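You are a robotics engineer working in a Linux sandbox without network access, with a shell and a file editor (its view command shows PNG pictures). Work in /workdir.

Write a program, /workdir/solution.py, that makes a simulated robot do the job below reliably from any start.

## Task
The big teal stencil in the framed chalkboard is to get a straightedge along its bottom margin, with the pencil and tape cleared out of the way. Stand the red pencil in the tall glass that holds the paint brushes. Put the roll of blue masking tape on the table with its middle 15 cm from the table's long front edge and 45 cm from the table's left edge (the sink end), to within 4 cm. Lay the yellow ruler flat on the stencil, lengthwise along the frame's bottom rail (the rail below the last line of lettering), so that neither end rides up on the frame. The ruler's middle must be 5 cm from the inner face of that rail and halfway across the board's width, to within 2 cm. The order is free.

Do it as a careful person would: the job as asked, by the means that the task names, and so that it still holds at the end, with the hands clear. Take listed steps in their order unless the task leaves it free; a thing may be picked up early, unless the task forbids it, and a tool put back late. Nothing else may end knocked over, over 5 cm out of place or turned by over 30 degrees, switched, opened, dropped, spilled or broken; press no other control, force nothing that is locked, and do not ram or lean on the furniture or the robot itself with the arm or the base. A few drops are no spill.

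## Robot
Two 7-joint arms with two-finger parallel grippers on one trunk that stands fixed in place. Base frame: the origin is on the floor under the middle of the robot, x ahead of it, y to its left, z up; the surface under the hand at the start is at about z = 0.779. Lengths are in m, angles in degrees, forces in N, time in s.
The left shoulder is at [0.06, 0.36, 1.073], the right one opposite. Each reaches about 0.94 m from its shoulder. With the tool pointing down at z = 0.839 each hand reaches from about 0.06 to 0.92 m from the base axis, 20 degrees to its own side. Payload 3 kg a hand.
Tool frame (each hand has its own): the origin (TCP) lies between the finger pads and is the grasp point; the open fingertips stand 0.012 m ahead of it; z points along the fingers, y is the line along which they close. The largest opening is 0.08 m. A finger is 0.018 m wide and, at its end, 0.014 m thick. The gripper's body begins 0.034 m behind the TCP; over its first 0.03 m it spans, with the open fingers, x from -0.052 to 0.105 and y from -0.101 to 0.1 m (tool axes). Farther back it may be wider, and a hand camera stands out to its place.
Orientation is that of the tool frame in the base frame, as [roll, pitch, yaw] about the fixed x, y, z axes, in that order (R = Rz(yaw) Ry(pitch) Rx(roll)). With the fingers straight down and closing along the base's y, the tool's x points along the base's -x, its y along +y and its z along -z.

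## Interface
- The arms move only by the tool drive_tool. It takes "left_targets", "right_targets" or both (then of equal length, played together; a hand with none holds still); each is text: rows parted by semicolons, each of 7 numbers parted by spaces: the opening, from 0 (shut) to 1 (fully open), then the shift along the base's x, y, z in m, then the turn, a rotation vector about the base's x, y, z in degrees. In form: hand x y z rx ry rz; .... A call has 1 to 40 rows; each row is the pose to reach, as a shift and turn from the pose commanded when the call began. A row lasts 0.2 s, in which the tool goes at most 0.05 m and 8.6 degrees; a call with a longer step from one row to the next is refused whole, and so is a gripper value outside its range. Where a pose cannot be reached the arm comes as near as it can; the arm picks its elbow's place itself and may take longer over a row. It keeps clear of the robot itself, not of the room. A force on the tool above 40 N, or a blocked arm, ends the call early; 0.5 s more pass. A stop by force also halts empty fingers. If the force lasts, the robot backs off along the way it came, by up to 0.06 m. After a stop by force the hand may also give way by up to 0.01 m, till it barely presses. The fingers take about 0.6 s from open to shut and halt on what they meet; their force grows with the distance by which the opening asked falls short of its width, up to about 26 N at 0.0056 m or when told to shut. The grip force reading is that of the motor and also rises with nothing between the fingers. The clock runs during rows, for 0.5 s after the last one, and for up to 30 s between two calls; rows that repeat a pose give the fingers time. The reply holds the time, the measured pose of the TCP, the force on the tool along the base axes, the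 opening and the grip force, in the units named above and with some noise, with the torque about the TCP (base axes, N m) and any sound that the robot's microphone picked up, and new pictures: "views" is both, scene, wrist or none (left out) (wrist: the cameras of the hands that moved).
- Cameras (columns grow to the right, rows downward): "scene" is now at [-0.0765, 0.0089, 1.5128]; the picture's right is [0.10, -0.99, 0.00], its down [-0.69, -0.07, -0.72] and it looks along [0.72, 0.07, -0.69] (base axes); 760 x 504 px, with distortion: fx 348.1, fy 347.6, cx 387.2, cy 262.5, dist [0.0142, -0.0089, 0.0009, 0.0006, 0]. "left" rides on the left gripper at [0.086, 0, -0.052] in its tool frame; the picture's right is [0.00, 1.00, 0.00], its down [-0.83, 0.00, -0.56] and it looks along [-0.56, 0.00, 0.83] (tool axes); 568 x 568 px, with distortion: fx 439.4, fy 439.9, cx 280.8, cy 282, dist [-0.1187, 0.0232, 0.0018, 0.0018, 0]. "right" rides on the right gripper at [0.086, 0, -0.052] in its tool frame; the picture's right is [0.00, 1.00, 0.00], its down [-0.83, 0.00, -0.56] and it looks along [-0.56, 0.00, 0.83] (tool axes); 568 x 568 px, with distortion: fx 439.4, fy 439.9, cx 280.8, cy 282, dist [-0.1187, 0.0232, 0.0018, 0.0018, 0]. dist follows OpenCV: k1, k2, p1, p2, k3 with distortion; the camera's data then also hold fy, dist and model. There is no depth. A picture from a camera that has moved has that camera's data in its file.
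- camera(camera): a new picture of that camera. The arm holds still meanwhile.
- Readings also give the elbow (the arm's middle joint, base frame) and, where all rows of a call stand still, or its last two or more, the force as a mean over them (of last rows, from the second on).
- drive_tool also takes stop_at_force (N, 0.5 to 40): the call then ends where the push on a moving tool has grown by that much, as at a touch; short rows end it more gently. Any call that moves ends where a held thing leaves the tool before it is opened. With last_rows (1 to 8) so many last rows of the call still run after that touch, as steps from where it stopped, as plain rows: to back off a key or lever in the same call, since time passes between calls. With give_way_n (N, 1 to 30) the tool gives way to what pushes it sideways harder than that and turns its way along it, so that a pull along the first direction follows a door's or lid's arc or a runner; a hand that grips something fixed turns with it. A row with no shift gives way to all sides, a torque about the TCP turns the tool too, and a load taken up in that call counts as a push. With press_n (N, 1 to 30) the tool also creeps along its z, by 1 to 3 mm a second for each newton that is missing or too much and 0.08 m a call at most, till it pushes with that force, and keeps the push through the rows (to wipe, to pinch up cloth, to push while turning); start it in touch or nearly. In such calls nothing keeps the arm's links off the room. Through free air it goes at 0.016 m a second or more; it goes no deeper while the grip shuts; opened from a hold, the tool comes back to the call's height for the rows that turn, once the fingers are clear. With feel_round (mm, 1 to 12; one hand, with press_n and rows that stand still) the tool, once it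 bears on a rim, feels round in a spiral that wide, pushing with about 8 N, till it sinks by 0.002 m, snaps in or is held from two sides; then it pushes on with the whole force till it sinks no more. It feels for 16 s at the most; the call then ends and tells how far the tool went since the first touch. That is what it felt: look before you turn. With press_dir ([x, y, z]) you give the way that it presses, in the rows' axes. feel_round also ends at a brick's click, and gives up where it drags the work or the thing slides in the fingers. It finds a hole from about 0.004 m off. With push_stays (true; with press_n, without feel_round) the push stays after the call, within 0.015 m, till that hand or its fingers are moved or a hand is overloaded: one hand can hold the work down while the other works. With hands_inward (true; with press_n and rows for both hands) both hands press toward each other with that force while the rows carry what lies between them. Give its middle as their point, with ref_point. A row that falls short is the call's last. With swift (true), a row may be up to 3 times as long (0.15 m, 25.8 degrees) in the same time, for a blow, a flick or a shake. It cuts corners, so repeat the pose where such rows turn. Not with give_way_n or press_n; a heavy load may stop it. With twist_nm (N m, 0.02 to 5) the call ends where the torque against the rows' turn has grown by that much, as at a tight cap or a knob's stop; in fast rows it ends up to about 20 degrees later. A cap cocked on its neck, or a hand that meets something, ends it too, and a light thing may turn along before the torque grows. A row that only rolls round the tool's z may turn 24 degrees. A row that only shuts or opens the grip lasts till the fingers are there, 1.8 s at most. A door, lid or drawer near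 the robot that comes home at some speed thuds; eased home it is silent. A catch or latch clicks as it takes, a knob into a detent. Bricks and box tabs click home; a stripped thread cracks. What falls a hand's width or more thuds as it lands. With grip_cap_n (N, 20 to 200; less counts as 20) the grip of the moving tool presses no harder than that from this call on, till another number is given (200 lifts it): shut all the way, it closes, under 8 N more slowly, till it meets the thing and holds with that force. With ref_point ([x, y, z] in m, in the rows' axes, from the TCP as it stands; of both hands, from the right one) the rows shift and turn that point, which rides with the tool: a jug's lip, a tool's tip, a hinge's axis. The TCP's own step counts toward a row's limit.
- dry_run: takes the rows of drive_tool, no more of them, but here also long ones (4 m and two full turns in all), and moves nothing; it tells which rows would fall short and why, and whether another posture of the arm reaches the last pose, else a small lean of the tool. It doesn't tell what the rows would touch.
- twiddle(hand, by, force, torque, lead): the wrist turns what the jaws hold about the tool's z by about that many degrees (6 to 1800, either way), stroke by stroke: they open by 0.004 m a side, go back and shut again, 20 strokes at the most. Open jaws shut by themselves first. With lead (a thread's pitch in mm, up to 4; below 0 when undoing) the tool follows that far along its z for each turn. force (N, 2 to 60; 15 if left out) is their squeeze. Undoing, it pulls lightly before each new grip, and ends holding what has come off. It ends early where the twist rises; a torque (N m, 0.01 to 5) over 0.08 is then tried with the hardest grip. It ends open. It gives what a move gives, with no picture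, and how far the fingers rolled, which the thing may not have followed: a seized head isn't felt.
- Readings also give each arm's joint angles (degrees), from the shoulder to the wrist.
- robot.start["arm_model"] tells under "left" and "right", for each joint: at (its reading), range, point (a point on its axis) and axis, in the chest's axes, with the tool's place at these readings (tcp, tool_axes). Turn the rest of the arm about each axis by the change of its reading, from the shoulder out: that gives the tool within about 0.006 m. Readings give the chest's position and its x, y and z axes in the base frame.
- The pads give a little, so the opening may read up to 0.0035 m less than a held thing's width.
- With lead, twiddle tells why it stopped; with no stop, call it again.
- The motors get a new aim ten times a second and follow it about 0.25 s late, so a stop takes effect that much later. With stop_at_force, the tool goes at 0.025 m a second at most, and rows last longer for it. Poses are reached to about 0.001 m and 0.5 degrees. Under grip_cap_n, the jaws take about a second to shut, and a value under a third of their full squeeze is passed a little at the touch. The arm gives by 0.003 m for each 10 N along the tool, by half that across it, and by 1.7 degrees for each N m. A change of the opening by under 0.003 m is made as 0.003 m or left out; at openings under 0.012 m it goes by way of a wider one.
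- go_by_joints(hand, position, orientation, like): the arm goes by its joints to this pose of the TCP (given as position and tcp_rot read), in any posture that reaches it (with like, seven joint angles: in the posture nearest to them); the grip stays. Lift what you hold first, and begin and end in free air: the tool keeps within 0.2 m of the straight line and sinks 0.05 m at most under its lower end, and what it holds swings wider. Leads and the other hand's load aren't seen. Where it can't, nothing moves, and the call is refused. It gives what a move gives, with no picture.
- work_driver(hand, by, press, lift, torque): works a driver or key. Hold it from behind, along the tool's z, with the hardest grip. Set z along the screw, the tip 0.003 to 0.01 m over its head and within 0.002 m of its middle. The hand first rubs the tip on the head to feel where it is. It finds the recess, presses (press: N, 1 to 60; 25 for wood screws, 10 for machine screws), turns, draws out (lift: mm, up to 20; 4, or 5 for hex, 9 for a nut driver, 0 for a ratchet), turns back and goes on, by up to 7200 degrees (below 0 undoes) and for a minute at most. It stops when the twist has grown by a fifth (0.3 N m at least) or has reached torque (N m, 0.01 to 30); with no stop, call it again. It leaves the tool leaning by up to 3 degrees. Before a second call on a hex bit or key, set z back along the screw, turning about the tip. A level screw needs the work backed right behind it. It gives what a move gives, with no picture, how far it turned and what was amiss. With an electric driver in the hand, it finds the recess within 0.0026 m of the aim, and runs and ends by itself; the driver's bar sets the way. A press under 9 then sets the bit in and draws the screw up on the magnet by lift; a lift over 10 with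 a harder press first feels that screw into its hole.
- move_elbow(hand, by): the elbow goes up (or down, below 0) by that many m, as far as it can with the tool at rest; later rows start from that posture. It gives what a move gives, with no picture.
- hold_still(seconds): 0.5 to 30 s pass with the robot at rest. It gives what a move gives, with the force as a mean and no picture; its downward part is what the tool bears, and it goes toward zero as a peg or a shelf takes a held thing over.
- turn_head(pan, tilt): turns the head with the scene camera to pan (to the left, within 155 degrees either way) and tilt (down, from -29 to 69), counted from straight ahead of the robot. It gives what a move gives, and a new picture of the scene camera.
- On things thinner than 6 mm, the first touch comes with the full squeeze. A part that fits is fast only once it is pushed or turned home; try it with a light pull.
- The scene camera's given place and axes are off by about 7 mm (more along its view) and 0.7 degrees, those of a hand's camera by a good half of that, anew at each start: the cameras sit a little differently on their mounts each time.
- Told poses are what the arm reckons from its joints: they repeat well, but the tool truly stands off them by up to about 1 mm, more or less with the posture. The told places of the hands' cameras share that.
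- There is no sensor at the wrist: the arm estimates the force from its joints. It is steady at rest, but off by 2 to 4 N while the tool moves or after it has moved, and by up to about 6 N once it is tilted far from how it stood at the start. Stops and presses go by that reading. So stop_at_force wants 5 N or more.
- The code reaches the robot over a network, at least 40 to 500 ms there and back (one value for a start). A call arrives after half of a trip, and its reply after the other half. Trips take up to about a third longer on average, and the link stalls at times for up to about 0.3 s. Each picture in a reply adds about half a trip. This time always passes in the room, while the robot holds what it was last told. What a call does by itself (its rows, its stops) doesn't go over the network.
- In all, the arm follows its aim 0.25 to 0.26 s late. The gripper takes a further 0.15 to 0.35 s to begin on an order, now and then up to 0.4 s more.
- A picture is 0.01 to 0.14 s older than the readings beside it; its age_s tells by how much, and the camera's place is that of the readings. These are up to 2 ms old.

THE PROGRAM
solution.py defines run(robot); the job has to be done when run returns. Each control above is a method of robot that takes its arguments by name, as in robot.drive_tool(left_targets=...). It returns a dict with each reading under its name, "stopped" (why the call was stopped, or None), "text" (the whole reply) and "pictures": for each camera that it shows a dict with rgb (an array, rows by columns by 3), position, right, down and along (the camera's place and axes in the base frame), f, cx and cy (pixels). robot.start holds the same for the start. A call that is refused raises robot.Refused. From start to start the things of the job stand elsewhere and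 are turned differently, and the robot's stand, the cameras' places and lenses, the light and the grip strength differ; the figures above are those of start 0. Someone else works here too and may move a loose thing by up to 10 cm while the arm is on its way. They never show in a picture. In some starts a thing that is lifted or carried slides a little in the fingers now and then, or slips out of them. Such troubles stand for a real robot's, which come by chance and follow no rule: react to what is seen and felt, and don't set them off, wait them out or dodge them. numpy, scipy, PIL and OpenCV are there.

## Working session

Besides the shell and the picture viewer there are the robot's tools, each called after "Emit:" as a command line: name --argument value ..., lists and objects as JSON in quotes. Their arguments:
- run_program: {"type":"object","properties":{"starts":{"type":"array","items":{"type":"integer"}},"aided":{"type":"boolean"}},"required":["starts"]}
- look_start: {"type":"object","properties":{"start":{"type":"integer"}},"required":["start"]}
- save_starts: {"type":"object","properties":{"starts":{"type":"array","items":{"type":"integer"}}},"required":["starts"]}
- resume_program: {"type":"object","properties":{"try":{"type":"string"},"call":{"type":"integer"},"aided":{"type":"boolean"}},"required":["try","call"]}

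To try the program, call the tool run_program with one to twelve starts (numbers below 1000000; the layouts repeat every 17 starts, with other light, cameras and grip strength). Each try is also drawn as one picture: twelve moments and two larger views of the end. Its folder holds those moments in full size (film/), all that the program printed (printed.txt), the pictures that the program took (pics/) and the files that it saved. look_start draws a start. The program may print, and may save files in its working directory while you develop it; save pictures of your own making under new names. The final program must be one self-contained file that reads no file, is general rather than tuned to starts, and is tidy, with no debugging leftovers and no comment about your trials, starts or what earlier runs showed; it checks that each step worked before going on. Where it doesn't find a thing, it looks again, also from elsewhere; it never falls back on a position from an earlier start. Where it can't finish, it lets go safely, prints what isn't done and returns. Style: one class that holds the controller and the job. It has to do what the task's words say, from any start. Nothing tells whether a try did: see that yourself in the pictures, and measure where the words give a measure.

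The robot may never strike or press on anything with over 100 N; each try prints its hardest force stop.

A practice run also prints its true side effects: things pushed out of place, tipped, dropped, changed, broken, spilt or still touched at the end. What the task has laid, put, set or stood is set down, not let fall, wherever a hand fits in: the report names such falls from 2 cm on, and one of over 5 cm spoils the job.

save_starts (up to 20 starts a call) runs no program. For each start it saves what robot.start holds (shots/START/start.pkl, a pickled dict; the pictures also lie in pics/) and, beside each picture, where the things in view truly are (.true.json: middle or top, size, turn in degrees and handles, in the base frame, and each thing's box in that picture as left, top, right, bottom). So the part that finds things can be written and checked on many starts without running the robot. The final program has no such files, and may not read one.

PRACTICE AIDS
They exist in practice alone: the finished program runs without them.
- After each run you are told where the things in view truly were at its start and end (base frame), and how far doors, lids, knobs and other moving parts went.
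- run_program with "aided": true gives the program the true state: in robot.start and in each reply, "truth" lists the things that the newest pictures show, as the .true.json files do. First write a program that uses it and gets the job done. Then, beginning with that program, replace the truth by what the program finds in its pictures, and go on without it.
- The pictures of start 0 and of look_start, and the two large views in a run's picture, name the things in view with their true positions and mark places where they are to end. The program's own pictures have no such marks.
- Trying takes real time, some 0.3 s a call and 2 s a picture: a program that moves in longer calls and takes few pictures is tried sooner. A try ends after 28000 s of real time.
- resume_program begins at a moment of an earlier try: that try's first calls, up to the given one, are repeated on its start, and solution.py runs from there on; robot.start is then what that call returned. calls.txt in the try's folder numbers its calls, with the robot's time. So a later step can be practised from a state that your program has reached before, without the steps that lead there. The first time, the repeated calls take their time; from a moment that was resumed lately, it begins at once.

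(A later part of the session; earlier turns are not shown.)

```bash
cd /workdir; ls; ls dev; cat dev/sum.sh; cat dev/lg.sh; wc dev/job.py; cat dev/hook.py
```

```text
dev
pics
runs
shots
solution.py
start0
a.png
aided.py
b.png
base.py
build.sh
cam.py
ds.py
elb.py
hook.py
job.py
job_v1.py
job_v2.py
kin.py
lg.sh
lib.py
lst.py
m0.png
m12.png
m16.png
m4.png
m8.png
mont.py
off.py
reach.py
see.py
sum.sh
t1.py
t2.py
t3.py
t4.py
t5.py
t_close.py
t_head.py
t_head2.py
t_ring.py
tab.py
tv.py
#!/bin/bash
for f in /workdir/runs/$1_*/log.txt; do echo "== $(basename $(dirname $f)) $(tail -1 $f | cut -c1-60)"; grep 'DROP\|draw_clear\|SETBACK\|MOVED\|REFUSED' $f | cut -c1-170 | head -${2:-12}; done
#!/bin/bash
# lg.sh run from to
grep -v 'dry:' /workdir/runs/$1/log.txt | awk -v a=$2 -v b=$3 '/^#/{n=substr($1,2)+0} n>=a&&n<=b' | sed 's/; the commanded pose[^F]*//; s/stopped in row/row/; s/(\(left\|right\) hand)//; s/\[ *-\?[0-9]\+ \+-\?[0-9]\+ \+-\?[0-9]\+ \+-\?[0-9]\+ \+-\?[0-9]\+ \+-\?[0-9]\+ \+-\?[0-9]\+\]//' | grep -v picture | cut -c1-170
  886  5416 47562 dev/job.py


# ======== development hook (logging only) ========
import pickle as _pk, time as _tm
_LOG = open('log.txt', 'w')
np.set_printoptions(precision=4, suppress=True, linewidth=250)
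def _log(*a): print(*a, file=_LOG, flush=True)
_NAME = {'tape': 'masking tape', 'glass': 'tall glass', 'pencil': 'pencil', 'ruler': 'ruler'}
_DROPS = {}; _SEED = 0; _SPREAD = dict(tape=.05, pencil=.035, ruler=.04)
class _Proxy:
    def __init__(s, r):
        s.r = r; s.start = r.start; s.Refused = r.Refused; s.truth = {}; s.n = 0; s.job = None; s.seen = set(); s.t = 0; s.npic = 0; s.last_held = {}
        s.note(r.start); s.rng = np.random.default_rng(int(abs(r.start['pictures']['scene']['position'][0]) * 1e7) + _SEED)
    def note(s, rep):
        s.t = rep.get('time_s', s.t)
        T = rep.get('truth') or []
        held = s.job and s.job.held and _NAME[s.job.held[1]]
        if held: s.last_held[held] = s.t
        for t in T:
            n = t['name']
            if n in s.truth and n in (*_NAME.values(), 'screen transfer') and n != held and np.linalg.norm(np.subtract(t['centre'], s.truth[n]['centre'])) > .004:
                _log('   MOVED' if s.t - s.last_held.get(n, -99) > 6 else '   now', n, s.truth[n]['centre'], '->', t['centre'], t.get('yaw'), t.get('tilt'), 't', s.t)
            s.truth[n] = t
        s.seen = {t['name'] for t in T}
    def maybe_drop(s, f, kw):
        "test of the recovery: let go of the thing as it passes the bottom rail"
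        j = s.job
        if not j.held or not _DROPS.get(j.held[1]): return f(**kw)
        hand, thing = j.held; rows = [np.array(r.split(), float) for r in kw[hand + '_targets'].split(';')]
        c = np.array(s.truth[_NAME[thing]]['centre']); u = j.frame[0] - .0075 + s.rng.uniform(-1, 1) * _SPREAD[thing]
        xs = np.array([c[0]] + [c[0] + r[1] for r in rows])
        if (xs[0] - u) * (xs[-1] - u) > 0 or abs(xs[-1] - xs[0]) < .05: return f(**kw)
        k = int(np.argmax((xs - u) * (xs[0] - u) <= 0)); _DROPS[thing] -= 1
        rows = [r.copy() for r in (rows + [rows[-1]] * 3)[:k + 2]]
        if s.rng.random() < .5:
            prev = rows[k - 2] if k > 1 else rows[0] * 0
            stop = prev + (rows[k - 1] - prev) * (u - xs[k - 1]) / (xs[k] - xs[k - 1]); stop[0] = 0
            rows = rows[:k - 1] + [stop.copy() for _ in range(4)]; k += 1
        for r in rows[k - 1:]: r[0] = j.OPENING[thing] / .08
        f(**{hand + '_targets': ';'.join(' '.join(f'{v:.5f}' for v in r) for r in rows)}); s.n += 2
        s.r.drive_tool(**{hand + '_targets': f'{j.OPENING[thing] / .08} 0 0 .04 0 0 0'})
        rep = s.r.drive_tool(**{hand + '_targets': '0 0 0 0 0 0 0;0 0 0 0 0 0 0'}); s.note(rep); t = s.truth[_NAME[thing]]
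        _log('DROP', thing, f'at {u - j.frame[0]:.3f} -> inward {t["centre"][0] - j.frame[0]:.3f} across {t["centre"][1] - j.frame[1]:.3f} z', t['centre'][2], t['yaw'], t['tilt'], '#', s.n)
        return rep
    def __getattr__(s, name):
        f = getattr(s.r, name)
        def call(**kw):
            s.n += 1
            try: rep = s.maybe_drop(f, kw) if name == 'drive_tool' else f(**kw)
            except s.Refused as e:
                _log('REFUSED', name, e); raise
            s.note(rep)
            if name == 'drive_tool':
                h = 'left' if 'left_targets' in kw else 'right'; x = ''
                if s.job.held and _NAME[s.job.held[1]] in s.seen:
                    t = s.truth[_NAME[s.job.held[1]]]; R = Rotation.from_euler('xyz', rep[h + '_tcp_rot'], degrees=True).as_matrix()
                    x = f"rel {R.T @ (np.array(t['centre']) - rep[h + '_position'])} {t['yaw']} {t['tilt']}"
                snd = [rep[k] for k in rep if 'sound' in k]
                _log(f"#{s.n} {rep['time_s']:.1f}", h[0], np.array(rep[h + '_position']), (rep['stopped'] or '').replace('the force on the tool changed by as much as was asked', 'TOUCH')[:80], 'F', rep[h + '_contact_force'], 'w', rep[h + '_grip_width'], np.round(rep[h + '_joint angles']).astype(int), x, *snd)
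            if name == 'dry_run' and 'fall short' in rep['text']: _log('   dry:', rep['text'][:160].replace('\n', ' '))
            if name == 'move_elbow': _log(f'#{s.n} elbow', kw, np.round(rep[kw['hand'] + '_joint angles']).astype(int), rep['stopped'])
            if name == 'camera':
                s.npic += 1; _log(f'#{s.n} picture', s.npic, kw['camera'])
            return rep
        return call
def _trace(name, show):
    f = getattr(Job, name)
    def g(self, *a, **k):
        t0 = _tm.time()
        try: out = f(self, *a, **k)
        except Exception as e:
            if name.startswith('do_') or name == 'survey': _log('SETBACK', name, repr(e), 't', self.robot.t)
            raise
        txt = show(self, out, *a)
        if txt is not None: _log('>>', name, txt)
        return out
    setattr(Job, name, g)
def _see(j, out, pic, thing, spot, reach):
    if reach == .11: return None
    t = j.robot.truth.get(_NAME[thing]); e = ''
    if t: e = f"err {np.round((out[1][:2] - t['centre'][:2]) * 1000, 1)} ang {t['yaw']}"
    return f'{thing} reach {reach} sure {out[0]:.2f} {out[1]} {e}'
for _n, _s in dict(see=_see, see_close=lambda j, o, p, t, s: _see(j, o, p, t, s, 0), see_frame=lambda j, o, *a: str(o), see_corner=lambda j, o, *a: str(o), see_stencil=lambda j, o, *a: str(o), see_free_side=lambda j, o, *a: o, see_eraser=lambda j, o, *a: o,
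                   calibrate=lambda j, o, h, *a: f'{h} {j.mount[h] * 1000}', choose_hand=lambda j, o, *a: str(o), draw_clear=lambda j, o, t, p: t, choose_side=lambda j, o, h, g, f: f'{o} free {f} off {o - f}', lower=lambda j, o, *a: str(o),
                   do_tape=lambda j, o: o, do_pencil=lambda j, o: o, do_ruler=lambda j, o: o, survey=lambda j, o: o).items(): _trace(_n, _s)
def run(robot):
    p = _Proxy(robot); j = Job(p); p.job = j; t0 = _tm.time()
    j.run()
    _pk.dump(dict(mount=j.mount, frame=j.frame, half=j.half_width, corner=j.corner, place=j.place, truth=p.truth), open('end.pkl', 'wb'))
    _log('END', p.t, 'real', round(_tm.time() - t0), 'pictures', p.npic)
```

```bash
cd /workdir; sed -n 1,420p dev/job.py
```

```text
"""Clear the pencil and the tape off the stencil and lay the ruler along the frame's bottom rail.

Lengths are in m and angles in degrees, in the robot's base frame.
A pose is [x, y, z, yaw, pitch] of a TCP: at pitch 0 the fingers point down, at pitch 90 they are level, and
yaw is the heading of the side of the hand that faces away from its camera.
A place is [x, y, angle] of a thing. A grip is [along, across, yaw] of a TCP relative to a place.
A step that goes wrong raises RuntimeError; the hands are then cleared and the step is begun afresh.
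"""
import itertools

import cv2
import numpy as np
from scipy import ndimage
from scipy.optimize import least_squares
from scipy.spatial.transform import Rotation


class Job:
    # What the task asks
    TAPE_FROM_FRONT, TAPE_FROM_LEFT, TAPE_WITHIN = 0.15, 0.45, 0.025
    RULER_FROM_RAIL, RULER_WITHIN, RULER_SKEW = 0.05, 0.014, 4
    FINGER_ROOM = 0.004

    # Heights and sizes of the things
    TABLE_Z = 0.779
    STENCIL_Z = TABLE_Z + 0.010
    RAIL_Z, RAIL_WIDTH, FRAME_DEPTH = TABLE_Z + 0.049, 0.015, 0.62
    FLOOR_Z, RIM_Z, BRUSH_RADIUS = TABLE_Z + 0.014, TABLE_Z + 0.150, 0.05
    ERASER_END, FERRULE_END, PAINT_END, PENCIL_LENGTH = 0.010, 0.024, 0.159, 0.172
    SIZE = {"ruler": (0.312, 0.034), "pencil": (PENCIL_LENGTH, 0.0075)}
    TAPE_RADIUS, TAPE_WALL_RADIUS = 0.056, 0.047
    FACE_HEIGHT = {"tape": 0.025, "pencil": 0.004, "ruler": 0.003}
    TAPE_BANDS = ((0.030, 0.040, -0.6), (0.043, 0.055, 1.0), (0.066, 0.072, -0.4))
    RIM_BANDS = ((0.025, 0.028, -0.5), (0.030, 0.032, 1.0), (0.034, 0.037, -0.5))

    # The hands and how they are used
    SIDE = {"left": 1, "right": -1}
    CAMERA = np.array([0.086, 0.0, -0.052])
    FINGERTIP, FINGER_DEPTH, WIDEST = 0.012, 0.0255, 0.08
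    OPENING = {"tape": 0.05, "pencil": 0.022, "ruler": 0.045}
    HELD_WIDTH = {"tape": (0.012, 0.028), "pencil": (0.004, 0.009), "ruler": (0.028, 0.038)}
    FERRULE_GRIP = np.array([0.017 - PENCIL_LENGTH / 2, 0.0, 0.0])
    CARRY_Z, CLEAR_Z, OVER_BRUSHES_Z = TABLE_Z + 0.09, TABLE_Z + 0.32, TABLE_Z + 0.41
    TOUCH_FORCE = 6

    def __init__(self, robot):
        self.robot = robot
        self.state = robot.start
        self.setbacks = (RuntimeError, robot.Refused)
        self.pose = {hand: self.read_pose(hand, 0) for hand in self.SIDE}
        self.opening = {hand: self.WIDEST for hand in self.SIDE}
        self.mount = {}
        self.place = {}
        self.frame = self.half_width = self.corner = None
        self.held = self.taken_from = None
        self.laid = set()

    # ---------------------------------------------------------------- geometry

    @staticmethod
    def heading(angle):
        return np.stack([np.cos(np.radians(angle)), np.sin(np.radians(angle))], -1)

    @staticmethod
    def wrap(angle, period=360):
        return (angle + period / 2) % period - period / 2

    @staticmethod
    def bearing(vector):
        return np.degrees(np.arctan2(vector[1], vector[0]))

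    @staticmethod
    def apart(a, b):
        return np.linalg.norm(a[:2] - b[:2])

    @staticmethod
    def attitude(yaw, pitch):
        return Rotation.from_euler("ZY", [yaw, pitch + 180], degrees=True)

    @staticmethod
    def at_height(pose, z):
        return np.r_[pose[:2], z, pose[3:]]

    @staticmethod
    def box_gap(point, low, high):
        return np.linalg.norm(np.maximum(0, np.maximum(np.subtract(low, point), np.subtract(point, high))), axis=-1)

    def offset(self, place, along, across, turn=0):
        """The place that lies so far along and across from another one."""
        return np.r_[place[:2] + along * self.heading(place[2]) + across * self.heading(place[2] + 90), place[2] + turn]

    def relative(self, place, points):
        """How far points lie along and across from a place."""
        return (points - place[:2]) @ self.heading(place[2] + np.array([0, 90])).T

    def grid(self, place, half_length, half_width, cell):
        along, across = (np.arange(-round(h / cell), round(h / cell) + 1) * cell for h in (half_length, half_width))
        return place[:2] + along[:, None, None] * self.heading(place[2]) + across[:, None] * self.heading(place[2] + 90)

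    def inset(self, points):
        """How far points lie inside the frame's rails."""
        inward, across = np.moveaxis(self.relative(self.frame, points), -1, 0)
        return np.minimum(np.minimum(inward, self.FRAME_DEPTH - inward), self.half_width - np.abs(across))

    def rail_gap(self, points):
        """How far points lie from the nearest rail, on either side of it."""
        return np.abs(self.inset(points) + self.RAIL_WIDTH / 2) - self.RAIL_WIDTH / 2

    def gap(self, thing, place, points):
        """How far points lie from a thing at a place."""
        if thing == "tape":
            return np.linalg.norm(points - place[:2], axis=-1) - self.TAPE_RADIUS
        half = np.array(self.SIZE[thing]) / 2
        return self.box_gap(self.relative(place, points), -half, half)

    def outline(self, thing, place):
        """Points that cover a thing at a place."""
        if thing == "tape":
            return place[:2] + self.TAPE_RADIUS * self.heading(np.arange(0, 360, 5))
        return self.grid(place, *np.array(self.SIZE[thing]) / 2, 0.002)

    def leans(self, thing, place):
        """Whether a thing lies so near a rail that it may be propped up on it."""
        return self.rail_gap(self.outline(thing, place)).min() < 0.01

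    def surface(self, spot):
        """The height of what a thing lies on at this spot."""
        return self.STENCIL_Z if self.inset(spot[:2]) > 0 else self.TABLE_Z

    def face(self, thing, spot):
        """The height of the face by which a thing is recognised from above."""
        return self.RIM_Z if thing == "glass" else self.surface(spot) + self.FACE_HEIGHT[thing]

    # ---------------------------------------------------------------- moving

    def read_pose(self, hand, yaw_near):
        axes = Rotation.from_euler("xyz", self.state[hand + "_tcp_rot"], degrees=True).as_matrix()
        yaw = yaw_near + self.wrap(self.bearing(axes[:, 1]) - 90 - yaw_near)
        pitch = self.bearing([-axes[2, 2], -axes[:2, 2] @ self.heading(yaw)])
        return np.r_[self.state[hand + "_position"], yaw, pitch]

    def pose_at(self, hand, place, z, pitch=0):
        """A pose at a place, with the yaw wound so that the wrist stays within its range."""
        side = self.SIDE[hand]
        middle = self.bearing(place[:2] - [0.06, 0.36 * side]) - 45 * side
        return np.r_[place[:2], z, middle + self.wrap(place[2] - middle), pitch]

    @staticmethod
    def path(start, way, step, turn):
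        poses = []
        for target in way:
            change = target - start
            count = int(np.ceil(max(np.linalg.norm(change[:3]) / step, np.hypot(*change[3:]) / turn, 1)))
            poses += [start + change * k / count for k in range(1, count + 1)]
            start = target
        return poses

    def rows(self, hand, poses):
        back = Rotation.from_euler("xyz", self.state[hand + "_tcp_rot"], degrees=True).inv()
        rows, turn = [], np.zeros(3)
        for pose in poses:
            short = (self.attitude(*pose[3:]) * back).as_rotvec(degrees=True)
            long = short * (1 - 360 / max(np.linalg.norm(short), 1e-6))
            turn = short if np.linalg.norm(short - turn) <= np.linalg.norm(long - turn) else long
            row = [self.opening[hand] / self.WIDEST, *(pose[:3] - self.pose[hand][:3]), *turn]
            rows.append(" ".join(f"{value:.5f}" for value in row))
        return {hand + "_targets": ";".join(rows)}

    def can_reach(self, hand, *way):
        poses = self.path(self.pose[hand], way, 0.3, 40)
        return len(poses) <= 40 and "fall short" not in self.robot.dry_run(**self.rows(hand, poses))["text"]

    def move(self, hand, *way, step=0.04, feel=False, press=False):
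        """Move through the poses. With feel, end at a touch and tell whether there was one; with press, bear down."""
        poses = self.path(self.pose[hand], way, step, 7)
        guard = {"stop_at_force": self.TOUCH_FORCE} if feel else {"press_n": self.TOUCH_FORCE} if press else {}
        for first in range(0, len(poses), 40):
            part = poses[first:first + 40]
            self.state = self.robot.drive_tool(**self.rows(hand, part), **guard)
            self.pose[hand] = self.read_pose(hand, np.mean([self.pose[hand][3], part[-1][3]]))
            self.check_hold()
            if self.state["stopped"]:
                if feel:
                    return True
                raise RuntimeError(f"the {hand} hand was stopped: {self.state['stopped']}")
            if not press and np.linalg.norm(self.pose[hand][:3] - part[-1][:3]) > 0.01:
                raise RuntimeError(f"the {hand} hand fell short of its aim")
        return False

    def move_up(self, hand, z, **how):
        return self.move(hand, self.at_height(self.pose[hand], z), **how)

    def lower(self, hand, pose, lowest):
        """Feel down to a pose, then slowly on to the lowest height. Gives the height of a touch, or None."""
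        for z, step in ((pose[2], 0.004), (lowest, 0.0012)):
            touches = []
            while self.pose[hand][2] > z + 0.001 and self.move(hand, self.at_height(pose, z), step=step, feel=True):
                touches.append(self.pose[hand][2])
                if z == lowest or len(touches) > 1 and touches[-2] - touches[-1] < 0.003:
                    return touches[-1]
        return None

    def ease_off(self, hand, by):
        """Come just clear of what the hand has touched, so that moving fingers do not scrape it."""
        touch = self.pose[hand][2]
        for _ in range(3):
            self.move_up(hand, touch + by)
            if self.pose[hand][2] >= touch + by / 2:
                return
            by *= 1.3

    def set_fingers(self, hand, opening):
        self.opening[hand] = opening
        row = f"{opening / self.WIDEST:.5f} 0 0 0 0 0 0"
        self.state = self.robot.drive_tool(**{hand + "_targets": f"{row};{row}"})
        self.pose[hand] = self.read_pose(hand, self.pose[hand][3])

    def check_hold(self):
        if self.held:
            hand, thing = self.held
            low, high = self.HELD_WIDTH[thing]
            if not low < self.state[hand + "_grip_width"] < high:
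                self.held = None
                self.place[thing] = np.r_[self.pose[hand][:2], 0]
                raise RuntimeError(f"the {thing} is not in the fingers")

    def rise(self, hand):
        """Go straight up till the hand clears everything on the table."""
        if self.pose[hand][2] < self.CLEAR_Z - 0.005:
            self.move_up(hand, self.CLEAR_Z)
        if not self.held:
            self.opening[hand] = self.WIDEST

    def park(self, hand):
        rest = np.array([0.40, 0.58 * self.SIDE[hand], self.OVER_BRUSHES_Z, 0, 0])
        if self.apart(self.pose[hand], rest) > 0.02:
            self.rise(hand)
            self.move(hand, rest)
            if abs(self.state[hand + "_joint angles"][2]) > 35:
                self.state = self.robot.move_elbow(hand=hand, by=0.2)
                self.pose[hand] = self.read_pose(hand, 0)

    def use(self, hand):
        """Make room for one hand."""
        self.park("right" if hand == "left" else "left")
        self.rise(hand)

    def hands_for(self, thing, spot):
        """The hands, the handier one first."""
        left_from = 0.25 if thing in ("pencil", "glass") else -0.25
        return ("left", "right") if spot[1] > left_from else ("right", "left")

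    # ---------------------------------------------------------------- pictures

    def shoot(self, camera, reply=None):
        """A new picture (or a reply's), corrected for the camera's mount, with a mask that leaves out the fingers."""
        picture = dict((reply or self.robot.camera(camera=camera))["pictures"][camera])
        v, u = np.indices(picture["rgb"].shape[:2])
        clear = np.pad(np.ones_like(u[3:-3, 3:-3], np.uint8), 3)
        if camera in self.SIDE:
            gap = self.state[camera + "_grip_width"] / 0.21 - 0.06
            clear[(v > picture["cy"] + 0.26 * picture["fy"]) & (np.abs(u - picture["cx"]) > gap * picture["f"])] = 0
        picture.update(clear=clear, smooth=cv2.GaussianBlur(np.float32(picture["rgb"]), (0, 0), 0.7),
                       axes=np.array([picture["right"], picture["down"], picture["along"]]))
        return self.remount(picture, self.mount.get(camera, np.zeros(6)))

    @staticmethod
    def remount(picture, mount):
        return dict(picture, axes=Rotation.from_rotvec(mount[:3]).as_matrix() @ picture["axes"],
                    position=picture["position"] + mount[3:] @ picture["axes"])

    def view_pose(self, hand, place, z, height, pitch):
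        """The pose from which the hand's camera has a point in the middle of its free view."""
        camera = self.attitude(place[2], pitch).apply(self.CAMERA)
        back = (height + camera[2] - z) * np.tan(np.radians(25 - pitch))
        return self.pose_at(hand, self.offset(place, -back, 0) - [*camera[:2], 0], height, pitch)

    def look(self, hand, spot, z, yaw=0, height=CLEAR_Z):
        """A picture of a spot from as steeply above as the arm can reach; None if it cannot."""
        self.use(hand)
        for pitch in (25, 12, 0, -15):
            pose = self.view_pose(hand, np.r_[spot[:2], yaw], z, height, pitch)
            if self.can_reach(hand, pose):
                self.move(hand, pose)
                return self.shoot(hand)
        return None

    def overviews(self):
        """Pictures of the table from the head, with the arms out of the way."""
        for hand in self.SIDE:
            self.park(hand)
        for pan in (0, -35, 35):
            yield self.shoot("scene", self.robot.turn_head(pan=pan, tilt=45))

    @staticmethod
    def sample(picture, points, z):
        """The picture's colours at points of a level plane, and which of the points it shows."""
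        offset = np.dstack([points, np.full(points.shape[:2], z)]) - picture["position"]
        x, y, depth = np.moveaxis(offset @ picture["axes"].T, 2, 0)
        x, y = x / np.maximum(depth, 1e-3), y / np.maximum(depth, 1e-3)
        k1, k2, p1, p2, k3 = picture["dist"]
        r2 = np.minimum(x * x + y * y, 3)
        radial = 1 + r2 * (k1 + r2 * (k2 + r2 * k3))
        u = np.float32(picture["cx"] + picture["f"] * (x * radial + 2 * p1 * x * y + p2 * (r2 + 2 * x * x)))
        v = np.float32(picture["cy"] + picture["fy"] * (y * radial + 2 * p2 * x * y + p1 * (r2 + 2 * y * y)))
        shown = (cv2.remap(picture["clear"], u, v, cv2.INTER_NEAREST) > 0) & (depth > 0) & (r2 < 3)
        return cv2.remap(picture["smooth"], u, v, cv2.INTER_LINEAR), shown

    @staticmethod
    def tint(rgb, colour):
        """How strongly colours lean to the named one, whatever their brightness."""
        r, g, b = np.moveaxis(rgb, -1, 0)
        warm, green = r - b, 2 * g - r - b
        lead = {"yellow": np.minimum(warm, green), "red": np.minimum(warm, -green),
                "teal": np.minimum(g, b) - r, "blue": b - np.maximum(r, g)}[colour]
        return np.maximum(lead, 0) / (np.maximum(np.maximum(r, g), b) + 15)

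    @staticmethod
    def is_wood(rgb):
        r, g, b = np.moveaxis(rgb, -1, 0)
        return (r > 60) & (g > 0.55 * r) & (g < 0.95 * r) & (b > 0.5 * g) & (b < 0.92 * g)

    @staticmethod
    def strokes(rgb, kernel):
        """How much darker than their surroundings lines are that are thinner than the kernel."""
        light = rgb.sum(2)
        around = cv2.morphologyEx(light, cv2.MORPH_CLOSE, kernel)
        return (around - light) / (around + 60)

    @staticmethod
    def peak(score):
        return np.unravel_index(score.argmax(), score.shape)

    @staticmethod
    def largest_patch(mask):
        labels, _ = ndimage.label(cv2.morphologyEx(np.uint8(mask), cv2.MORPH_CLOSE, np.ones((3, 3))))
        return mask & (labels == 1 + np.bincount(labels.ravel(), minlength=2)[1:].argmax())

    # ---------------------------------------------------------------- recognising

    def see_stencil(self, picture):
        """The stencil's middle, headed away from the rail that it lies against; None if it is not in view."""
        cell = 0.004
        points = self.grid(np.array([0.6, 0, 0]), 0.6, 0.8, cell)
        rgb, shown = self.sample(picture, points, self.STENCIL_Z)
        teal = self.largest_patch(shown & (self.tint(rgb, "teal") > 0.17))
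        if teal.sum() * cell ** 2 < 0.03:
            return None
        middle, size, angle = cv2.minAreaRect(np.float32(points[teal]))
        ways = [np.r_[middle, self.wrap(angle + 90 * (size[0] > size[1]) + turn)] for turn in (0, 180)]
        beyond = [self.grid(self.offset(way, min(size) / 2 + 0.06, 0), 0.01, 0.15, cell) for way in ways]
        return ways[np.argmin([np.median(self.sample(picture, strip, self.STENCIL_Z)[0]) for strip in beyond])]

    def see_frame(self, picture, stencil):
        """The middle of the bottom rail's inner face, headed into the frame, and half the board's width."""
        points = self.grid(stencil, 0.22, 0.32, 0.001)
        rgb, shown = self.sample(picture, points, self.STENCIL_Z)
        teal = self.largest_patch(shown & (self.tint(rgb, "teal") > 0.17))
        columns = np.flatnonzero(teal.sum(0) > 30)
        rows = teal.argmax(0)[columns]
        edge = points[rows, columns][shown[rows - 8, columns]]
        if len(edge) < 250:
            return None
        camera = picture["position"]
        if self.relative(stencil, camera[:2])[0] < np.median(self.relative(stencil, edge)[:, 0]):
            edge += (camera[:2] - edge) * (self.RAIL_Z - self.STENCIL_Z) / (camera[2] - self.STENCIL_Z)
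        line = cv2.fitLine(np.float32(edge), cv2.DIST_L1, 0, 1e-4, 1e-4).ravel()
        rail = np.r_[line[2:], stencil[2] + self.wrap(self.bearing(line) + 90 - stencil[2], 180)]

        light = rgb.max(2)
        board = self.largest_patch(teal | shown & (light < 0.35 * np.median(light[teal])))
        rows = np.flatnonzero(teal.sum(1) > 100)
        sides = []
        for ends, outward in ((board.argmax(1), -1), (board.shape[1] - 1 - board[:, ::-1].argmax(1), 1)):
            seen = rows[shown[rows, np.clip(ends[rows] + 5 * outward, 0, board.shape[1] - 1)]]
            if len(seen) < 40:
                return None
            sides.append(np.median(self.relative(rail, points[seen, ends[seen]])[:, 1]))
        return self.offset(rail, 0, np.mean(sides)), (sides[1] - sides[0]) / 2

    def see_corner(self, picture, spot):
        """The table's front left corner, headed along its left edge; None if it is not in view."""
        found = []
        for angle in np.arange(-15.0, 15.5):
            points = self.grid(np.r_[spot, angle], 0.3, 0.3, 0.003)
            rgb, shown = self.sample(picture, points, self.TABLE_Z)
            light = cv2.medianBlur(np.log(rgb.sum(2) + 15), 5)
            shown = np.pad(shown[3:-3, 3:-3], 3)
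            wood = shown & self.is_wood(rgb)
            score = 1
            for axis, inward, box, anchor in ((0, 1, (70, 1), (69, 0)), (1, -1, (1, 60), (0, 0))):
                step = np.roll(light, -inward, axis) - np.roll(light, inward, axis)
                step *= np.roll(wood, -2 * inward, axis) & np.roll(shown, 2 * inward, axis)
                edge = np.clip(step / 0.15, 0, 1) + 0.3 * np.clip(step, 0, 0.6)
                score = score * cv2.blur(edge, box, anchor=anchor, borderType=cv2.BORDER_CONSTANT)
            found.append((score.max(), np.r_[points[self.peak(score)], angle]))
        score, corner = max(found, key=lambda pair: pair[0])
        return corner if score > 0.25 else None

    def ring_score(self, match, bands, side=None):
        """How well a map of 1 mm cells fits rings round each cell: all round, or on one side only."""
        cells = self.grid(np.zeros(3), bands[-1][1], bands[-1][1], 0.001)
        radius = np.linalg.norm(cells, axis=2)
        part = side is None or cells @ self.heading(side) > radius / 2
        rings = [((radius >= low) & (radius <= high) & part, weight) for low, high, weight in bands]
        kernel = sum(ring * weight / ring.sum() for ring, weight in rings)
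        return cv2.filter2D(np.float32(np.clip(match, 0, 1)), -1, kernel, borderType=cv2.BORDER_CONSTANT)

    def see_tape(self, picture, spot, reach):
        """The best match for a blue ring."""
        points = self.grid(np.r_[spot[:2], 0], reach + 0.07, reach + 0.07, 0.001)
        rgb, shown = self.sample(picture, points, self.face("tape", spot))
        score = self.ring_score(self.tint(rgb, "blue") / 0.25 * shown, self.TAPE_BANDS)
        return score.max() / 0.3, np.r_[points[self.peak(score)], 0]

    def see_rim(self, picture, spot, reach):
        """The best match for a thin dark ring that is closed on all sides and has the table showing through it."""
        points = self.grid(np.r_[spot[:2], 0], reach + 0.04, reach + 0.04, 0.001)
        rgb, shown = self.sample(picture, points, self.RIM_Z)
        match = self.strokes(rgb, cv2.getStructuringElement(cv2.MORPH_ELLIPSE, (7, 7))) / 0.2 * shown
```

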